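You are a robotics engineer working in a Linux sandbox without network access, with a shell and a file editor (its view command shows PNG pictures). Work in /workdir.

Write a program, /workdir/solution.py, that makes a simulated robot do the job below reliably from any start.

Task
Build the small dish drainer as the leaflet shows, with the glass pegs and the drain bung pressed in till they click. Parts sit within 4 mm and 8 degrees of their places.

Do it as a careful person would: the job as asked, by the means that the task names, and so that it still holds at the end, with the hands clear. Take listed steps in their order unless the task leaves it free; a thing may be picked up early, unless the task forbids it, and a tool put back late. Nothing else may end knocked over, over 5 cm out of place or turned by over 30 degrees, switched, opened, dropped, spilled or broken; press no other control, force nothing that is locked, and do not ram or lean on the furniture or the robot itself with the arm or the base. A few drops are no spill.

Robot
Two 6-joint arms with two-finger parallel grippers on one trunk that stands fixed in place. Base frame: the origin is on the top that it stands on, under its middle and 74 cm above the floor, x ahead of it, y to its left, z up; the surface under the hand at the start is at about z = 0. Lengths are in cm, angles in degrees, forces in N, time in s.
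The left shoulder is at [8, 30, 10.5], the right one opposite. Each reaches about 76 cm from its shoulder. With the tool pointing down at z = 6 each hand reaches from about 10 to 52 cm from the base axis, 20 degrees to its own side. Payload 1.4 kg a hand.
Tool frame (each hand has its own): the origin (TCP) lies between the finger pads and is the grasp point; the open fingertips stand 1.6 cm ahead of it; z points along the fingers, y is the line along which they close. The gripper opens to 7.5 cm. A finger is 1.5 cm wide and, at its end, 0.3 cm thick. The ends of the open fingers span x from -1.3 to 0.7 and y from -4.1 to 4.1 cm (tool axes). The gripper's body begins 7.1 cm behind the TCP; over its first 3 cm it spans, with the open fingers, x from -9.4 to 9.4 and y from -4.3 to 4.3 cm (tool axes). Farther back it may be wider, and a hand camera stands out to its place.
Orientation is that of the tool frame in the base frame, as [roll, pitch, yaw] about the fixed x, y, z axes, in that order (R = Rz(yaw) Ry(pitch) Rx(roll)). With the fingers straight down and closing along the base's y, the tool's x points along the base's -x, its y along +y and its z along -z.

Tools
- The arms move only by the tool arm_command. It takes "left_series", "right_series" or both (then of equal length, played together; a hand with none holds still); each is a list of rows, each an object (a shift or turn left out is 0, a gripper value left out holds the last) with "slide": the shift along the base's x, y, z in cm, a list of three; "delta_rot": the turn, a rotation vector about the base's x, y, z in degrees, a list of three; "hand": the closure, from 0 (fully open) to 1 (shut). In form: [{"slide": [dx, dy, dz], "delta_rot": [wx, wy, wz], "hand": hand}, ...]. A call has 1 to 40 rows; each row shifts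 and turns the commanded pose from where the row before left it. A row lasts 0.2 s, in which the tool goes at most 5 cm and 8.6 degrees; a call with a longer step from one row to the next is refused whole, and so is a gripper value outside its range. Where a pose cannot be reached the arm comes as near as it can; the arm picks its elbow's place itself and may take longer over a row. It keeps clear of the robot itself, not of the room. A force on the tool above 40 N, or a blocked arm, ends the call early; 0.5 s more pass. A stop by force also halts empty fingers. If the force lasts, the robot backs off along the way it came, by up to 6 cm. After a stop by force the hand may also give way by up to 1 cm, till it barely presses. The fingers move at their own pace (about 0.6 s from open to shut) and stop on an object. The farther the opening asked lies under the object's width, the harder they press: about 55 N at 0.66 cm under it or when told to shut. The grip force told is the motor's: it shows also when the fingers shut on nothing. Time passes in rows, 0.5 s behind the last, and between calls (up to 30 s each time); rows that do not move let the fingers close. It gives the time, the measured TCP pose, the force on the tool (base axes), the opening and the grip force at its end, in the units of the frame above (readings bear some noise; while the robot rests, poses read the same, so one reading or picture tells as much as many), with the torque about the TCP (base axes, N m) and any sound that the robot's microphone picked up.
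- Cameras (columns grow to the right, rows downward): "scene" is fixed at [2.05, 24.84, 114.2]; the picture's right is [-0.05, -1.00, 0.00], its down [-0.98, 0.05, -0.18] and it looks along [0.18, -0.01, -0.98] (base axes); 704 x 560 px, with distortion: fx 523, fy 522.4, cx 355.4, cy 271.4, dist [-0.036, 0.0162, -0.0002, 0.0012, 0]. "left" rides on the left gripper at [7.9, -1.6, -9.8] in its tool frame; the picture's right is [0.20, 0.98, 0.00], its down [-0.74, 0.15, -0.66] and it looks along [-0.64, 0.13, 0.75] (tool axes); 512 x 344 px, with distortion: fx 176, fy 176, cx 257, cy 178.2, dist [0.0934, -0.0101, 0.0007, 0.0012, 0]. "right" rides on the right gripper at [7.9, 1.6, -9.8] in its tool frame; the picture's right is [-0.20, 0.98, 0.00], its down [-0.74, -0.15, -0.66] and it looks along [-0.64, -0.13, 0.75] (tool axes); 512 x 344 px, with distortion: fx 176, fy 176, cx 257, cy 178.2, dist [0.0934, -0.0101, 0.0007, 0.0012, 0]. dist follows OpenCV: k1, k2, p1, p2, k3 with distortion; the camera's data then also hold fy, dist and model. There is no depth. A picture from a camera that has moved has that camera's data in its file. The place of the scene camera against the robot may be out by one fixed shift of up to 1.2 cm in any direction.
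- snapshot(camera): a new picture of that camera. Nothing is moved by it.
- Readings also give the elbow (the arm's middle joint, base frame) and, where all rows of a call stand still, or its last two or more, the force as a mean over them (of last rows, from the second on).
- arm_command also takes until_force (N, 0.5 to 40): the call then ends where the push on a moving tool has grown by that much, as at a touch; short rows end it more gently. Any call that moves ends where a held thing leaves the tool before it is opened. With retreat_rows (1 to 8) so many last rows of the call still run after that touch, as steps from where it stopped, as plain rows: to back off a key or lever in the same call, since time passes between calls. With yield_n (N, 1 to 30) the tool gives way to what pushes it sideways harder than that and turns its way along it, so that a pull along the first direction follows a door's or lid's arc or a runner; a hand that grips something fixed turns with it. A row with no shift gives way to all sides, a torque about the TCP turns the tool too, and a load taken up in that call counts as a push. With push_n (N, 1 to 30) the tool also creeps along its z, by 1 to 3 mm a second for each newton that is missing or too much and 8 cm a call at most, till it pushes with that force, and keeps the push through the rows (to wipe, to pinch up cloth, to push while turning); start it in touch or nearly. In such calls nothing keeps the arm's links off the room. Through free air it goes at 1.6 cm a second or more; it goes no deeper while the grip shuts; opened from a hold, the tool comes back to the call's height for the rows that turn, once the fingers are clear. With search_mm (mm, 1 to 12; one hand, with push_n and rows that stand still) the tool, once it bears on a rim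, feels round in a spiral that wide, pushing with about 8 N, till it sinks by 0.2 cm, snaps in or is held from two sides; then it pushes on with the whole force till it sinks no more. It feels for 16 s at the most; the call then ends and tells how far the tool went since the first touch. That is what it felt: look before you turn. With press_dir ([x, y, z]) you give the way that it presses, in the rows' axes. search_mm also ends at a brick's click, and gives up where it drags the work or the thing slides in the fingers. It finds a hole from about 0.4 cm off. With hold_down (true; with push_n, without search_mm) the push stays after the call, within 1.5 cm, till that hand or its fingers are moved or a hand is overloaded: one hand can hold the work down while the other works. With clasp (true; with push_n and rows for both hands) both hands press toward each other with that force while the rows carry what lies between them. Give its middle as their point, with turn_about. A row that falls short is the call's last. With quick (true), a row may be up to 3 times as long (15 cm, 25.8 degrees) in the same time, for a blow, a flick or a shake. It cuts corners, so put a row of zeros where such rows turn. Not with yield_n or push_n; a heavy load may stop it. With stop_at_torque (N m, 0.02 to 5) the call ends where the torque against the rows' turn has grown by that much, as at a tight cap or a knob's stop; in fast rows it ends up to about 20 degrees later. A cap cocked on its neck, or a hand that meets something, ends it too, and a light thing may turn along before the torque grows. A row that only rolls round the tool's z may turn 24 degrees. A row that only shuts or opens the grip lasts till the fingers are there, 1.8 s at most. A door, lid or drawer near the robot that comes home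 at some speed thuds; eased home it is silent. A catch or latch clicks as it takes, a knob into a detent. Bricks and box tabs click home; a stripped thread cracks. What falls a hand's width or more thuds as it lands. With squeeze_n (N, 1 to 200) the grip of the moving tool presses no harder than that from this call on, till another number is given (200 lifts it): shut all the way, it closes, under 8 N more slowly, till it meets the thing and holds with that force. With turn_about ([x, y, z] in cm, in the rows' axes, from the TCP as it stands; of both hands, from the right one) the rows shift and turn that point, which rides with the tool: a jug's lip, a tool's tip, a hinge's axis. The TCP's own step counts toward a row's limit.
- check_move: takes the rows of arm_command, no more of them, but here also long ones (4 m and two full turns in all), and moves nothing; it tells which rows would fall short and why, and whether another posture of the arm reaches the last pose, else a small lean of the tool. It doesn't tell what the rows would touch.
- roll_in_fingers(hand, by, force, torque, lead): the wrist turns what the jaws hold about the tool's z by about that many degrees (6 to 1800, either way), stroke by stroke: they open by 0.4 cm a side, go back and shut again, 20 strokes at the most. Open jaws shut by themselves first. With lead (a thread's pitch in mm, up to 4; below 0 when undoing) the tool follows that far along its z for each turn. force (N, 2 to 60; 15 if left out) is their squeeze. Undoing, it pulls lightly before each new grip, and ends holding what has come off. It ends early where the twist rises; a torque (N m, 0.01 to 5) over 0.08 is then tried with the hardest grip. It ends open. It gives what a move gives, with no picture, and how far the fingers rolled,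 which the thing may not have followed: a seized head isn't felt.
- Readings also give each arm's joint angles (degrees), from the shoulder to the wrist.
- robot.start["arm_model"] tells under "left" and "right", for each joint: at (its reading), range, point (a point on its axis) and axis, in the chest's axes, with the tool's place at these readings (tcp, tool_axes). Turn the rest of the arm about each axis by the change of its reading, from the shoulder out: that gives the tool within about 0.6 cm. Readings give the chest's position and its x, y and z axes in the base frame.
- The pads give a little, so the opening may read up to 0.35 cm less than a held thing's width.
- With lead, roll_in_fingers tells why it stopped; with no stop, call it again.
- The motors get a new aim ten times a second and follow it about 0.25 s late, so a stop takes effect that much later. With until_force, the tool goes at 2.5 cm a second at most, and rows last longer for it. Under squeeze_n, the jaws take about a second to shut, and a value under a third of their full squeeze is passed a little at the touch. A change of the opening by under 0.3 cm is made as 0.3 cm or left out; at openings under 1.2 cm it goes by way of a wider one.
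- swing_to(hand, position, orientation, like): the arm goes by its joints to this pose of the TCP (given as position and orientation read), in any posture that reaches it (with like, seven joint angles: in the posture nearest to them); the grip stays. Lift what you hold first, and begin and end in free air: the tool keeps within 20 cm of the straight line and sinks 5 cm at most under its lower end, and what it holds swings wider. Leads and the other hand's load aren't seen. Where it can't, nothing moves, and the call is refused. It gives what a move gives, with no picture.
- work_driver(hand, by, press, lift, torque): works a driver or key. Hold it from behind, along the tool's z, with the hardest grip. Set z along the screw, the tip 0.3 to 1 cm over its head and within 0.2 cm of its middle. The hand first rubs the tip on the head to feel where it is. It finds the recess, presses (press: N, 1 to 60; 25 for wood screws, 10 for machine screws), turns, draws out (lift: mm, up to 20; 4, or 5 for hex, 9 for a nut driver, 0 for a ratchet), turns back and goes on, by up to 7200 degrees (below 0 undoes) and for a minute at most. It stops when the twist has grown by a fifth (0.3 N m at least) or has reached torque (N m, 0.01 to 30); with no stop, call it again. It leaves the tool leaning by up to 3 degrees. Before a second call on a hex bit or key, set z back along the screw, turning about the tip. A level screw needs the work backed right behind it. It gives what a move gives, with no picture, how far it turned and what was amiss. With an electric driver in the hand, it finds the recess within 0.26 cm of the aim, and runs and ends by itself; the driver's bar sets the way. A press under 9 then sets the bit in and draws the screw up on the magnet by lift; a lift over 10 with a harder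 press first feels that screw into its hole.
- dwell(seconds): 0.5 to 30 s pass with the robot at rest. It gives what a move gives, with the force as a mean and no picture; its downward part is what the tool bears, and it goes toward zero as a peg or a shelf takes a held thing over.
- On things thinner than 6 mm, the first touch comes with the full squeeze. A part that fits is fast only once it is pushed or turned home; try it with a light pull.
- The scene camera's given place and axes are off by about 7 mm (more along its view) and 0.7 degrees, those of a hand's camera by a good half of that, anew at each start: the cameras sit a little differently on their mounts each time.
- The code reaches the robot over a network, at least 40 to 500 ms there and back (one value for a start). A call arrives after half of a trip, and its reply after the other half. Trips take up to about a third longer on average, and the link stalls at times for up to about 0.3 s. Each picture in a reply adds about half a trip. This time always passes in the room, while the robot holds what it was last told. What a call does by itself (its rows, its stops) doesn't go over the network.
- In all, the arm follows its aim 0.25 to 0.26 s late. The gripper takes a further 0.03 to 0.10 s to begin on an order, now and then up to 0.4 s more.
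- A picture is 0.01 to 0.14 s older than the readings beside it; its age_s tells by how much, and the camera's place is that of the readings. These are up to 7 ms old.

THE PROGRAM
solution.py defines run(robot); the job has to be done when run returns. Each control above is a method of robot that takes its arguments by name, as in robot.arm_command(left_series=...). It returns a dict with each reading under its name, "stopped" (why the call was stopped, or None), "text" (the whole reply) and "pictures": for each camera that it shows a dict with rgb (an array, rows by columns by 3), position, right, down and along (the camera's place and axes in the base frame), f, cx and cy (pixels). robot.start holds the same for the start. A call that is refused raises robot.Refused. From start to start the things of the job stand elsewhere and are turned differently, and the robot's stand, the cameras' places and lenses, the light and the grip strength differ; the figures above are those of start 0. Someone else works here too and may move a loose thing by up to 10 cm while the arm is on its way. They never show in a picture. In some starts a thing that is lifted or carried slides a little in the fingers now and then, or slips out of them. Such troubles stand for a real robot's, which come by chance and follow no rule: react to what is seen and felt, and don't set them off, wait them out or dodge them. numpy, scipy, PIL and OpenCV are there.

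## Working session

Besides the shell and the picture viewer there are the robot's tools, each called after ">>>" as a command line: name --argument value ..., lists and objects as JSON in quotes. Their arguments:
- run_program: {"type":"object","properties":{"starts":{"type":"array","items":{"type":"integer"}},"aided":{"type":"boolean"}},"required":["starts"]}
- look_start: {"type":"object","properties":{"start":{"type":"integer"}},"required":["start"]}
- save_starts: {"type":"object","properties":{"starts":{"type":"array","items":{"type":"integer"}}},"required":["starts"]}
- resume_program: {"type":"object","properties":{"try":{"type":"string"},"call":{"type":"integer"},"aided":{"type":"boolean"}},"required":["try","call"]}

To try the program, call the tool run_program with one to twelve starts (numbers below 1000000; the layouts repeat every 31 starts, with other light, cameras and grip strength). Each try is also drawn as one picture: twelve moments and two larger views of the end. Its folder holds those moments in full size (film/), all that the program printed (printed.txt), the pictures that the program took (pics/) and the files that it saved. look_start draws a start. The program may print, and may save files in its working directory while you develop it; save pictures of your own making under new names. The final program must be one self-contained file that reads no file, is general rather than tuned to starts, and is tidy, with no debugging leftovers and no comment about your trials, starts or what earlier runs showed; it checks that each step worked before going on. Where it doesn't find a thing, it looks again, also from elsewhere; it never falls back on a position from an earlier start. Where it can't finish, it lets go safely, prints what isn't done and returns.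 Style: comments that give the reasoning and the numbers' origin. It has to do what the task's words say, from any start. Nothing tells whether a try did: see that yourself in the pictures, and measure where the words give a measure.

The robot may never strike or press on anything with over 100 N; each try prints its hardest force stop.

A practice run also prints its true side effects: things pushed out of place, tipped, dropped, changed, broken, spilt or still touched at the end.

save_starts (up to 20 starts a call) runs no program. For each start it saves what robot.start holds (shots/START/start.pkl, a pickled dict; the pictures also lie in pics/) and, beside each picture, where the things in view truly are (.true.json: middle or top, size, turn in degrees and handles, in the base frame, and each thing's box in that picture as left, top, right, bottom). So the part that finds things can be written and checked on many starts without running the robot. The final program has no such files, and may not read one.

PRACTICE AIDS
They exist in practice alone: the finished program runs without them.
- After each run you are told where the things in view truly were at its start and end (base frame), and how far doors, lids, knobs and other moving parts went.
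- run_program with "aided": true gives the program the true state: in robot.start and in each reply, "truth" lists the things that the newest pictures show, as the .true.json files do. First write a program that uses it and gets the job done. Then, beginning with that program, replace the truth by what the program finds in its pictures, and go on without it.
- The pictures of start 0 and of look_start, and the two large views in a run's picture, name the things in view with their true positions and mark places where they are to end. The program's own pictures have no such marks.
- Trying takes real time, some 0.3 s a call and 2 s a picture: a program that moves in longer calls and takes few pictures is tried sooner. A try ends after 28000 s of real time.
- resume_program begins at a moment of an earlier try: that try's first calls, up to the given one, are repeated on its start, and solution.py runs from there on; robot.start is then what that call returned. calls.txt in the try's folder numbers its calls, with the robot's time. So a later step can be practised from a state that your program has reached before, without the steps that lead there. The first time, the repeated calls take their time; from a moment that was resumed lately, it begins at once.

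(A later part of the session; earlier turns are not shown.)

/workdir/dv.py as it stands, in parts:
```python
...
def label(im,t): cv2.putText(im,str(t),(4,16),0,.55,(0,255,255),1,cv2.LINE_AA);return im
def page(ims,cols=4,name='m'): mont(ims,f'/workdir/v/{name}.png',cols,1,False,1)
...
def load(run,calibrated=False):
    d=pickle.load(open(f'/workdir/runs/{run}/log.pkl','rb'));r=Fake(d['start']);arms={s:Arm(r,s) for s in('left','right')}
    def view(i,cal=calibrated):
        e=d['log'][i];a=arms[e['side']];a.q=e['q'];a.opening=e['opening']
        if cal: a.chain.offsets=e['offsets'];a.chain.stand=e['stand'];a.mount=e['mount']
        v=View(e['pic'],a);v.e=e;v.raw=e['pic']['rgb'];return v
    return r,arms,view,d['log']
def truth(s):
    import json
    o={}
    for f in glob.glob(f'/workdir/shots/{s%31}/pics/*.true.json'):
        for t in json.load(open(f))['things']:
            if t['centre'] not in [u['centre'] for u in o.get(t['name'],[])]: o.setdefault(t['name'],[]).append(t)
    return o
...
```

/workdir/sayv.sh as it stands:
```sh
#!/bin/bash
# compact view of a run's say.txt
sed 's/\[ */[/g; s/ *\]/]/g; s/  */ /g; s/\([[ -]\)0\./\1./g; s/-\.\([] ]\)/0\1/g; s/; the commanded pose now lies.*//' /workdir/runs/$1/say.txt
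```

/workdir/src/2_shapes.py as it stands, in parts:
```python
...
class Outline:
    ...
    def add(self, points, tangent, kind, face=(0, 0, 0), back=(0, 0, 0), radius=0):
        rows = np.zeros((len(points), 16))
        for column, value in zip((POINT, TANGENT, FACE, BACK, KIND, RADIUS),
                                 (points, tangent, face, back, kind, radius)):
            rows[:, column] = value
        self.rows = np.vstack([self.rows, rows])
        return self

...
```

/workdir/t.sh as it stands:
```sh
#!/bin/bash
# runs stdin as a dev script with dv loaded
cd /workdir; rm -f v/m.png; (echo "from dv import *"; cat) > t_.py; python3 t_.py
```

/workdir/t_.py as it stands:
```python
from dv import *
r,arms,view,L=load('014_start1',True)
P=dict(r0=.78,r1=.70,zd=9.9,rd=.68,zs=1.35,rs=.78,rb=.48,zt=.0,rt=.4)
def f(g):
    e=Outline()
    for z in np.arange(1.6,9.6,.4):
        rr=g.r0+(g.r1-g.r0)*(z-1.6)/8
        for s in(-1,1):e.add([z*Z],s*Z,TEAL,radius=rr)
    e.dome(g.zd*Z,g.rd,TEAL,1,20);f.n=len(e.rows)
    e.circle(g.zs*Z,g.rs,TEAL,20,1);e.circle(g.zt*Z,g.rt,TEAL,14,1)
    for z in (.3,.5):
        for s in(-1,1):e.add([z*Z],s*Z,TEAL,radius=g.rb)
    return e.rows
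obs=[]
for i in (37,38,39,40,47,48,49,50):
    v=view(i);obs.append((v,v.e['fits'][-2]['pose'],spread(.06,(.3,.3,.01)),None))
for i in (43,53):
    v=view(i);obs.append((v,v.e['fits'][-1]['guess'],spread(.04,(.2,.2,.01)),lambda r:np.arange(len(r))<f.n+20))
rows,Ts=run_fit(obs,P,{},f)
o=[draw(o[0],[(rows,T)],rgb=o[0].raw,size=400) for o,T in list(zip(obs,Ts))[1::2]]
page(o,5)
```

View /workdir/start0/pics/000_scene.png

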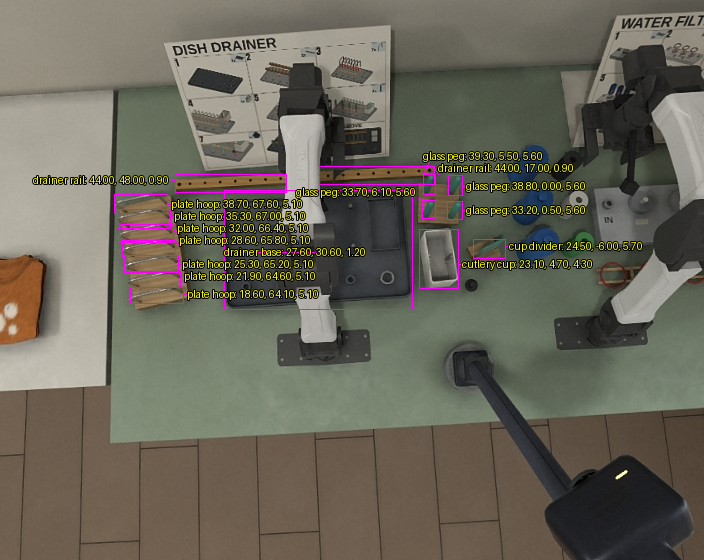

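```bash
cd /workdir && ./sayv.sh 014_start1 | cut -c1-330 | head -70; cat runs/014_start1/printed.txt | head; tail -3 runs/014_start1/calls.txt | cut -c1-200
```

```text
cal [.97 .99 1. .99 .99 1. 1. 1. 1. .89 1.] [.17 .55 -.19 1.47 1. -1.97]
rail (array([42.35, 48.04]), 92); rail (array([44.19, 12.64]), 88); hoop stand (array([22.35, 63.43]), 175); cup (array([18.8 , 4.69]), 94); peg stand (array([35.14, 3.88]), 0); divider stand (array([25.33, -5.3]), 98); bung (array([18.44, -6.39]), 0); 
== cup 21
 v11 cup .95 165 [.13 -.26 -.15 .02 .05 .23] v12 cup .96 165 [-.09 .12 -.11 .05 .11 -.3]
 v13 cup .91 102 [.07 -.03 -.13 -.05 .05 .51] shut 5.53 [. .05 .09 0 0 -.86] lean [. -10. .]
 held .86 103 [. 0 0 -.05 .01 .02] slid .86 [0 0 0 -.06 .02 .01]5.53 [-.3 .4 -3.]
 v15 base 1.00 72 [.05 .05 .01 .03 .01 -.11] held .68 103 [0 . . .01 .07 .04] slid .74 [-.04 .02 .09 -.18 .25 -.27]
 v16 base .98 63 [.07 .12 .02 .07 .01 -.07] held .85 101 [-.01 .01 -.01 .02 .03 .03] slid .83 [-.01 .01 -.01 .03 .04 -.01] off [.14 .51 2.62 .37 -.38 -.46]
 v17 base .96 55 [-.05 .02 -.01 -.01 .03 .15] held .86 101 [-.01 .01 -.01 .04 .04 -.01] slid .86 [-.01 .01 -.01 .05 .05 -.03] off [-.04 .01 1.58 -.13 .15 -.21]
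 >39 t84 l p [30.36 16.56 8.17] z [.17 -.01 -.98] F [-1.5 1.4 .1] op 5.53 {'until_force': 6} stopped in row 6 (left hand): the force on the tool changed by as much as was asked 
 v18 base .96 56 [.05 .05 .02 .06 .07 -.2] held .79 102 [0 . 0 -.01 -.01 .] slid .77 [-.01 . .02 -.06 .02 -.08] off [.05 .13 1.07 -.02 .11 -.14]
 >41 t91 l p [30.64 16.57 7.04] z [.18 . -.98] F [1.5 -.3 3.6] op 5.53 {'push_n': 10, 'press_dir': [0, 0, -1], 'search_mm': 5} stopped in row 8 (left hand): it sank and bears again, or is held from two sides ['the left tool went since the first touch: [.23, -.04, -1.11]']
 v19 base .97 64 [-.05 . .03 .06 .13 .05] held .69 104 [.01 .02 .05 .56 -.03 .17] slid .73 [.03 .11 .03 1.13 -.21 .23] off [.06 -.12 .01 .16 -.16 .13]
 >43 t94 l p [30.58 16.57 6.95] z [.18 0 -.98] F [-.9 1.8 12.3] op 5.53 {'push_n': 10, 'press_dir': [0, 0, -1]} 
 v20 base 1.00 64 [-.04 -.02 -.01 .01 .12 .] held .65 104 [. .03 .04 .61 -.03 .13] slid .72 [.03 .11 .03 1.13 -.2 .1] off [.04 -.13 -.06 -.05 -.06 .04]
 >45 t97 l p [30.62 16.55 7.01] z [.19 0 -.98] F [-.9 .9 -.1] op 7.33 
 v21 base .98 86 [.02 0 .05 .12 .01 .02] placed v21 .86 165 [.04 -.06 -.18 .15 .04 -.36]
== divider 47
 v22 divider stand 1.00 116 [-.08 .2 .05 .09 .09 -.88] v23 divider stand .97 115 [-.09 0 .09 .09 .14 .06]
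 v24 divider stand .99 83 [-.08 . .12 -.06 .12 -.28] shut .31 [-.03 -.01 -.12 .06 .16 .07] lean [. -10. .]
 held 1.00 43 [.02 .03 -.01 .18 -.03 .04] slid 1.00 [.07 .03 -.04 .26 -.31 .17]0.3 [-1.2 2.3 -1.6]
 v26 base .94 104 [-.12 -.22 -.03 -.11 -.02 .16] site .83 152 [-.08 .21 -.04 -.01 .01 -.86] held .90 42 [-.04 . .01 -.03 .1 .16] slid .93 [-.22 -.02 .01 -.06 1.2 .15]
 v27 base .88 83 [.23 .27 -.06 .14 -.01 -1.22] site .78 159 [-.24 -.11 -.08 -.01 -.02 .58] held 1.00 42 [-.02 .01 . .01 .05 .16] slid 1.00 [-.07 0 0 .01 .39 .25] off [-.06 -.01 10.15 -1.21 .38 .92]
 v28 base .86 87 [.01 .11 -.06 .03 .04 -.26] site .78 156 [-.26 -.13 -.07 0 -.02 .68] held 1.00 42 [-.02 0 . -.03 .04 .18] slid 1.00 [-.09 -.01 -.01 -.07 .51 .27] off [-.04 -.12 8.59 -.09 -.08 .23]
 v29 base .90 84 [.04 .02 -.08 .01 .07 -.17] site .77 157 [-.27 -.12 -.06 0 -.01 .72] held 1.00 42 [-.02 . . 0 .04 .21] slid 1.00 [-.06 0 -.03 .01 .39 .4] off [-.12 -.22 8.66 -.07 .38 -.31]
 v30 base .91 85 [.01 .05 -.05 .03 .04 -.22] site .78 156 [-.27 -.15 -.05 0 -.01 .72] held 1.00 42 [-.02 . 0 .02 .04 .24] slid 1.00 [-.07 -.01 -.04 .02 .52 .47] off [-.06 -.1 8.58 .02 .25 -.23]
 >69 t139 l p [30.22 16.75 17.13] z [-.01 -.17 -.98] F [-.8 .3 1.] op .3 {'until_force': 6} 
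 v31 base .88 89 [-.06 -.01 -.06 -.02 .08 .17] site .78 156 [-.31 -.03 -.05 0 0 .27] held 1.00 40 [-.01 .01 . .03 .03 .15] slid 1.00 [-.03 .01 -.01 .05 .34 .33] off [.02 .26 7.83 .47 -.13 .12]
 >71 t142 l p [30.23 16.79 17.02] z [-.01 -.17 -.98] F [-2.1 .2 .1] op .3 {'until_force': 12} stopped in row 3 (left hand): the force on the tool changed by as much as was asked 
 >72 t144 l p [30.2 16.82 16.97] z [0 -.17 -.98] F [-2.5 .7 8.9] op .3 {'push_n': 10, 'press_dir': [0, 0, -1]} 
 v32 base .85 89 [-.16 -.05 -.07 -.04 .1 .31] site .78 156 [-.34 .01 -.08 -.01 0 .15] held 1.00 40 [-.01 .01 0 .06 .02 .18] slid 1.00 [.01 .01 -.04 .13 .12 .46] off [-.01 .27 7.71 -.14 -.1 .22]
 >74 t146 l p [30.26 16.83 16.68] z [0 -.17 -.99] F [-.5 -.8 1.8] op 2.6 
 v33 base .84 92 [-.02 .04 -.02 . .04 -.01] placed v33 .44 43 [.08 -.15 -.04 -.39 .12 -.17]
== peg 76
 v34 peg stand 1.00 223 [.09 -.09 .08 -.16 -.08 .02] v35 peg stand 1.00 202 [.13 . .14 -.21 -.16 .16]
 v36 peg stand .98 164 [.07 -.2 .1 -.15 -.11 -.21] shut 1.35 [-.2 -.06 -.14 .24 -.32 .19] lean [. -10. .]
 held 1.00 31 [.02 .02 . -.09 .03 -.01] slid 1.00 [.12 -.06 . -1.23 -1.32 .03]1.35 [-.8 1.6 -1.4]
 v38 base 1.00 112 [-.2 -.25 -.06 -.1 -.04 1.17] held 1.00 31 [.03 .05 0 .11 -.06 .02] slid 1.00 [-.02 .1 -.01 .62 .3 .06]
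 v39 base 1.00 89 [.03 .04 .01 .07 -.05 -.17] held 1.00 31 [. .07 0 .13 .01 .02] slid 1.00 [-.26 .23 -.01 .72 .89 .02] off [-.18 .27 2.71 .57 .26 -.5]
 v40 base .98 83 [. .02 -.02 .05 -.1 .02] held 1.00 31 [.01 .08 0 .15 -.01 .02] slid 1.00 [-.19 .2 -.01 .55 .49 .04] off [.03 -.01 1.81 .05 -.07 -.25]
 >95 t186 l p [18.76 47.22 10.68] z [.11 .13 -.99] F [1. .5 .2] op 1.35 {'until_force': 6} 
 v41 base .98 84 [-.05 .01 .02 .07 -.01 .12] held 1.00 31 [.01 .08 0 .2 -.02 .03] slid 1.00 [-.27 .26 -.01 .81 .78 .03] off [-.05 .01 .66 .16 .02 -.15]
 >97 t189 l p [18.65 47.03 9.4] z [.11 .13 -.99] F [-.4 .1 26.6] op 1.35 {'push_n': 28, 'press_dir': [0, 0, -1]} ['heard: snap', 'heard=snap']
 v42 base .94 78 [.34 -.27 -.33 -.69 -.55 -.15] held 1.00 31 [.02 .1 0 .21 -.04 .03] slid 1.00 [-.26 .28 -.01 .82 .82 .05] off [.1 -.11 -.24 -.6 -.57 .12]
 >99 t192 l p [18.78 47.2 9.86] z [.12 .14 -.98] F [. 1. .4] op 3.25 
 v43 base .96 72 [-.12 .09 .01 .08 .02 .17] placed v43 1.00 48 [-.13 .09 0 -.05 -.19 .]
== peg 101
 v44 peg stand .95 219 [.19 -.21 .08 -.23 -.04 2.87] v45 peg stand .95 187 [.03 -.17 .12 -.28 -.09 -.12]
 v46 peg stand .92 136 [.06 -.11 .14 -.38 -.05 -.13] shut 1.35 [-.19 . -.21 .5 -.38 .01] lean [. -10. .]
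 held 1.00 31 [0 .02 0 0 .02 0] slid 1.00 [-.03 .03 . -.4 -.42 0]1.35 [-.6 -.2 -.6]
 v48 base .96 92 [.16 -.08 -.19 -.33 -.22 .07] held 1.00 31 [.03 .01 . .03 -.06 .01] slid 1.00 [.17 -.06 0 -.11 -.61 .06]
 v49 base .98 129 [-.02 -.08 -.07 -.04 .02 -.17] held 1.00 31 [. .06 0 .11 .01 .01] slid 1.00 [-.27 .21 -.01 .79 1.17 .01] off [-.23 -.17 2.86 -.21 .71 -.65]
 v50 base .99 120 [-.12 0 -.07 .02 .08 .26] held 1.00 31 [. .06 0 .12 . .02] slid 1.00 [-.25 .21 -.01 .78 1.03 .01] off [-.01 -.03 1.63 -.29 .03 -.27]
 >119 t233 l p [18.72 39.7 10.76] z [.14 .09 -.99] F [-1.3 .6 .4] op 1.35 {'until_force': 6} 
 v51 base .96 123 [.09 .04 -.07 .02 -.02 -.28] held 1.00 31 [-.01 .06 0 .11 .02 .01] slid 1.00 [-.28 .22 -.01 .77 1.15 .] off [0 -.02 .9 .2 -.1 .14]
 >121 t236 l p [18.54 39.55 9.47] z [.14 .09 -.99] F [-2.8 .6 27.7] op 1.35 {'push_n': 28, 'press_dir': [0, 0, -1]} ['heard: snap', 'heard=snap']
 v52 base .91 111 [.23 -.3 -.45 -.79 -.35 .04] held 1.00 31 [-.01 .06 0 .1 .04 .01] slid 1.00 [-.36 .25 -.01 .85 1.43 -.02] off [.08 -.06 -.07 -.16 -.52 .09]
 >123 t239 l p [18.67 39.72 9.89] z [.15 .1 -.98] F [.1 -1.1 .6] op 3.25 
 v53 base .96 137 [-.16 .04 -.07 -.04 -.04 .17] placed v53 1.00 48 [-.06 .04 0 -.06 -.13 .]
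== bung 125
 v54 bung .90 48 [-.04 . . . 0 0] v55 bung .91 46 [-.05 -.03 .01 -.01 .02 0] >131 t259 l p [19.45 -7.78 4.79] z [.07 -.06 -1.] F [-3.6 5.5 10.5] op 3.24 {'until_force': 14} stopped in row 6 (left hand): the force on the tool changed by as much as was asked 
Traceback (most recent call last):
  File "solution.py", line 1206, in run
    put(j,j.bung,flat(15,-7.5,0,FLOOR))
    ~~~^^^^^^^^^^^^^^^^^^^^^^^^^^^^^^^^
  File "solution.py", line 1173, in put
    arm,goal=j.take(part,j.tray.pose@seat);break
129 255.7 s arm_command
130 256.0 s snapshot
131 258.6 s arm_command
```

View /workdir/runs/014_start1/film.png

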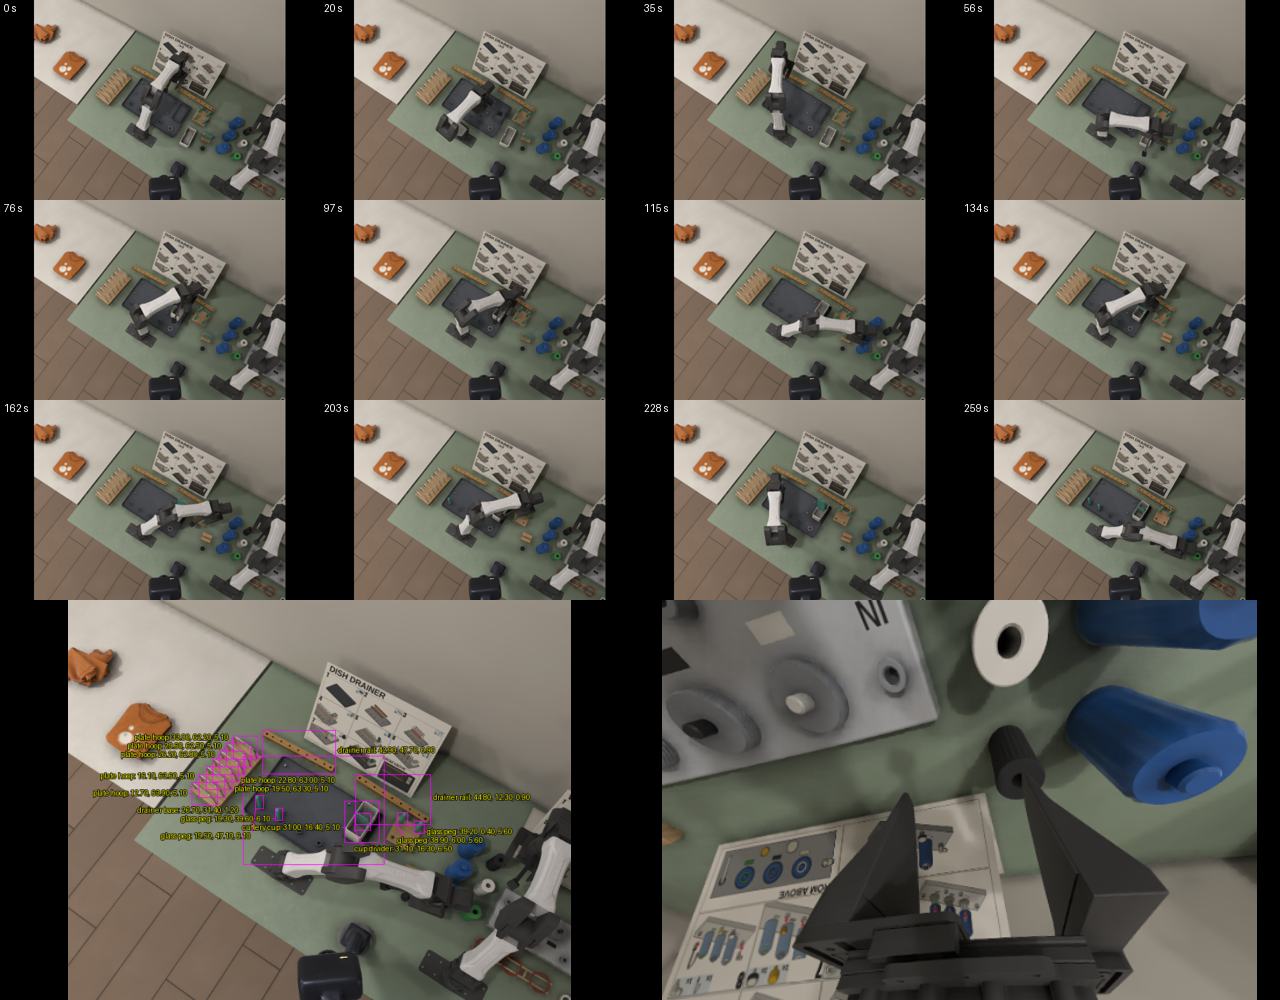

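```bash
cd /workdir && ./t.sh <<'E'
for s in range(31):
    T=truth(s)
    def c(n):
        v=T.get(n)
        return '(%5.1f %5.1f)'%tuple(np.mean([u['centre'] for u in v],0)[:2]) if v else '(  ?     ?  )'
    r=T.get('drainer rail',[])
    print('%2d'%s,'base',c('drainer base'),'hoops',c('plate hoop'),'cup',c('cutlery cup'),'pegs',c('glass peg'),'div',c('cup divider'),'bung',c('drain bung'),'rails',[tuple(np.round(u['centre'][:2]).astype(int).tolist()) for u in r])
E
python3 - <<'E'
import json,glob
names=set()
for f in glob.glob('/workdir/shots/*/pics/*.true.json'):
    for t in json.load(open(f))['things']: names.add(t['name'])
print(names)
E
```

```text
 0 base ( 27.6  30.6) hoops ( 28.6  65.8) cup ( 23.1   4.7) pegs ( 36.2   3.0) div ( 24.5  -6.0) bung (  ?     ?  ) rails [(44, 48), (44, 17)]
 1 base ( 26.7  31.4) hoops ( 22.8  63.0) cup ( 19.4   4.5) pegs ( 35.7   3.5) div ( 25.8  -5.5) bung (  ?     ?  ) rails [(43, 48), (45, 12)]
 2 base ( 25.9  31.5) hoops ( 18.8  62.8) cup ( 18.0   5.0) pegs ( 33.8   2.8) div ( 27.0  -7.7) bung (  ?     ?  ) rails [(42, 52), (42, 19)]
 3 base ( 28.4  35.4) hoops ( 26.0  67.2) cup ( 24.8   9.9) pegs ( 39.6   8.6) div ( 28.5   0.6) bung (  ?     ?  ) rails [(46, 54), (49, 22)]
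 4 base ( 32.3  31.6) hoops ( 24.6  62.6) cup ( 25.9   4.7) pegs ( 39.8   1.7) div ( 28.8  -6.6) bung (  ?     ?  ) rails [(48, 50), (50, 20)]
 5 base ( 30.5  38.0) hoops ( 20.6  68.2) cup ( 22.2  10.6) pegs ( 40.5   6.9) div ( 29.0   0.1) bung ( 11.3  13.2) rails [(49, 53), (49, 22)]
 6 base ( 27.9  32.4) hoops ( 28.3  63.6) cup ( 17.2   4.5) pegs ( 34.2   2.8) div ( 23.5  -5.5) bung (  ?     ?  ) rails [(44, 47), (45, 16)]
 7 base ( 25.3  31.8) hoops ( 21.4  62.3) cup ( 21.1   4.9) pegs ( 35.7   4.2) div ( 31.0  -6.7) bung (  ?     ?  ) rails [(44, 50), (44, 17)]
 8 base ( 25.7  32.0) hoops ( 17.9  63.2) cup ( 19.8   6.0) pegs ( 34.6   4.0) div ( 28.0  -6.9) bung (  ?     ?  ) rails [(44, 48), (44, 17)]
 9 base ( 28.2  31.1) hoops ( 24.5  60.2) cup ( 17.8   5.3) pegs ( 35.8   4.2) div ( 35.6  -6.3) bung (  ?     ?  ) rails [(44, 49), (44, 17)]
10 base ( 25.4  33.1) hoops ( 18.7  64.1) cup ( 17.1   6.7) pegs ( 36.0   3.2) div ( 29.1  -7.0) bung (  ?     ?  ) rails [(46, 47), (44, 17)]
11 base ( 25.6  36.1) hoops ( 25.6  64.9) cup ( 21.4   5.3) pegs ( 33.5   8.4) div ( 29.5  -3.2) bung (  ?     ?  ) rails [(41, 53), (41, 16)]
12 base ( 26.8  27.1) hoops ( 29.4  60.3) cup ( 17.8   1.2) pegs ( 35.2  -4.1) div ( 24.8  -6.7) bung (  ?     ?  ) rails [(45, 45), (44, 12)]
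13 base ( 26.0  31.2) hoops ( 19.2  61.5) cup ( 16.9   4.4) pegs ( 34.1   4.5) div ( 28.1  -7.0) bung ( 21.5  -6.1) rails [(42, 51), (43, 19)]
14 base ( 27.3  31.4) hoops ( 26.9  64.3) cup ( 23.7   4.4) pegs ( 36.7   1.1) div ( 23.9  -4.3) bung ( 14.0   0.9) rails [(44, 50), (44, 13)]
15 base ( 28.3  34.0) hoops ( 20.1  64.0) cup ( 18.0   8.3) pegs ( 35.2   4.0) div ( 28.6  -8.0) bung ( 10.8  -3.7) rails [(44, 48), (44, 17)]
16 base ( 27.4   7.6) hoops ( 34.1  38.7) cup ( 22.6 -19.8) pegs ( 38.8 -19.4) div ( 32.8 -32.4) bung (  ?     ?  ) rails [(49, 23), (47, -6)]
17 base ( 27.1  32.7) hoops ( 16.2  63.6) cup ( 19.6   5.1) pegs ( 34.8   2.3) div ( 24.1  -5.9) bung (  ?     ?  ) rails [(43, 47), (46, 17)]
18 base ( 27.3  33.2) hoops ( 24.4  66.4) cup ( 19.5   6.8) pegs ( 34.6   1.5) div ( 25.3  -2.5) bung (  ?     ?  ) rails [(44, 48), (44, 12)]
19 base ( 27.4  33.4) hoops ( 21.3  66.2) cup ( 23.6   4.7) pegs ( 36.2   3.0) div ( 26.0  -7.1) bung (  ?     ?  ) rails [(44, 48), (44, 19)]
20 base ( 25.8  31.7) hoops ( 26.1  61.4) cup ( 16.9   6.6) pegs ( 34.2   0.8) div ( 23.9  -7.1) bung ( 10.4  -4.7) rails [(43, 54), (44, 13)]
21 base ( 30.0  37.1) hoops ( 22.2  67.0) cup ( 22.6  10.3) pegs ( 40.3   7.8) div (  ?     ?  ) bung ( 12.4   3.4) rails [(46, 54), (49, 22)]
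22 base ( 26.6  32.6) hoops ( 20.5  64.4) cup ( 20.0   5.5) pegs ( 35.1  -0.8) div ( 23.9  -3.6) bung (  ?     ?  ) rails [(44, 48), (44, 17)]
23 base ( 27.3  32.4) hoops ( 17.2  63.3) cup ( 12.9   4.6) pegs ( 34.2   4.2) div ( 35.0  -7.4) bung ( 18.0  -6.7) rails [(44, 50), (45, 15)]
24 base ( 26.4  33.4) hoops ( 19.1  63.0) cup ( 15.1   5.7) pegs ( 35.5   5.1) div ( 30.1  -5.5) bung (  ?     ?  ) rails [(43, 54), (45, 12)]
25 base ( 26.9  34.0) hoops ( 26.6  63.8) cup ( 17.6   4.8) pegs ( 35.5   1.4) div ( 23.7  -7.6) bung (  ?     ?  ) rails [(44, 53), (44, 17)]
26 base ( 27.6  11.5) hoops ( 21.8  45.0) cup ( 18.4 -15.9) pegs ( 33.8 -16.6) div ( 23.5 -25.2) bung (  ?     ?  ) rails [(44, 27), (44, -3)]
27 base ( 26.0  31.7) hoops ( 23.7  65.1) cup ( 19.4   5.8) pegs ( 35.4   4.0) div ( 26.8  -6.4) bung (  ?     ?  ) rails [(45, 48), (44, 16)]
28 base ( 25.9  33.9) hoops ( 25.2  65.7) cup ( 21.1   5.8) pegs ( 34.9   1.7) div ( 26.6  -8.5) bung (  ?     ?  ) rails [(44, 50), (43, 17)]
29 base ( 27.3  31.6) hoops ( 22.3  65.5) cup ( 15.4   6.0) pegs ( 34.2   2.0) div ( 24.4  -6.9) bung (  ?     ?  ) rails [(45, 46), (44, 17)]
30 base ( 28.2  32.1) hoops ( 21.9  62.7) cup ( 18.1   6.5) pegs ( 33.7  -0.0) div ( 24.3  -7.4) bung (  4.6   9.0) rails [(44, 48), (44, 16)]
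{'glass peg', 'plate hoop', 'drain bung', 'black filter cartridge', 'cup divider', 'white filter cartridge', 'drainer rail', 'cutlery cup', 'drainer base'}
```

```bash
cd /workdir && ./t.sh <<'E'
ims=[]
for s in (16,26,2,3,7,9,11,14,22):
    im=cv2.imread(glob.glob(f'shots/{s}/pics/*scene.png')[0])[20:420]
    ims.append(label(cv2.resize(im,None,fx=.75,fy=.75,interpolation=cv2.INTER_AREA),s))
page(ims,3)
E
```

```text
(no output)
```

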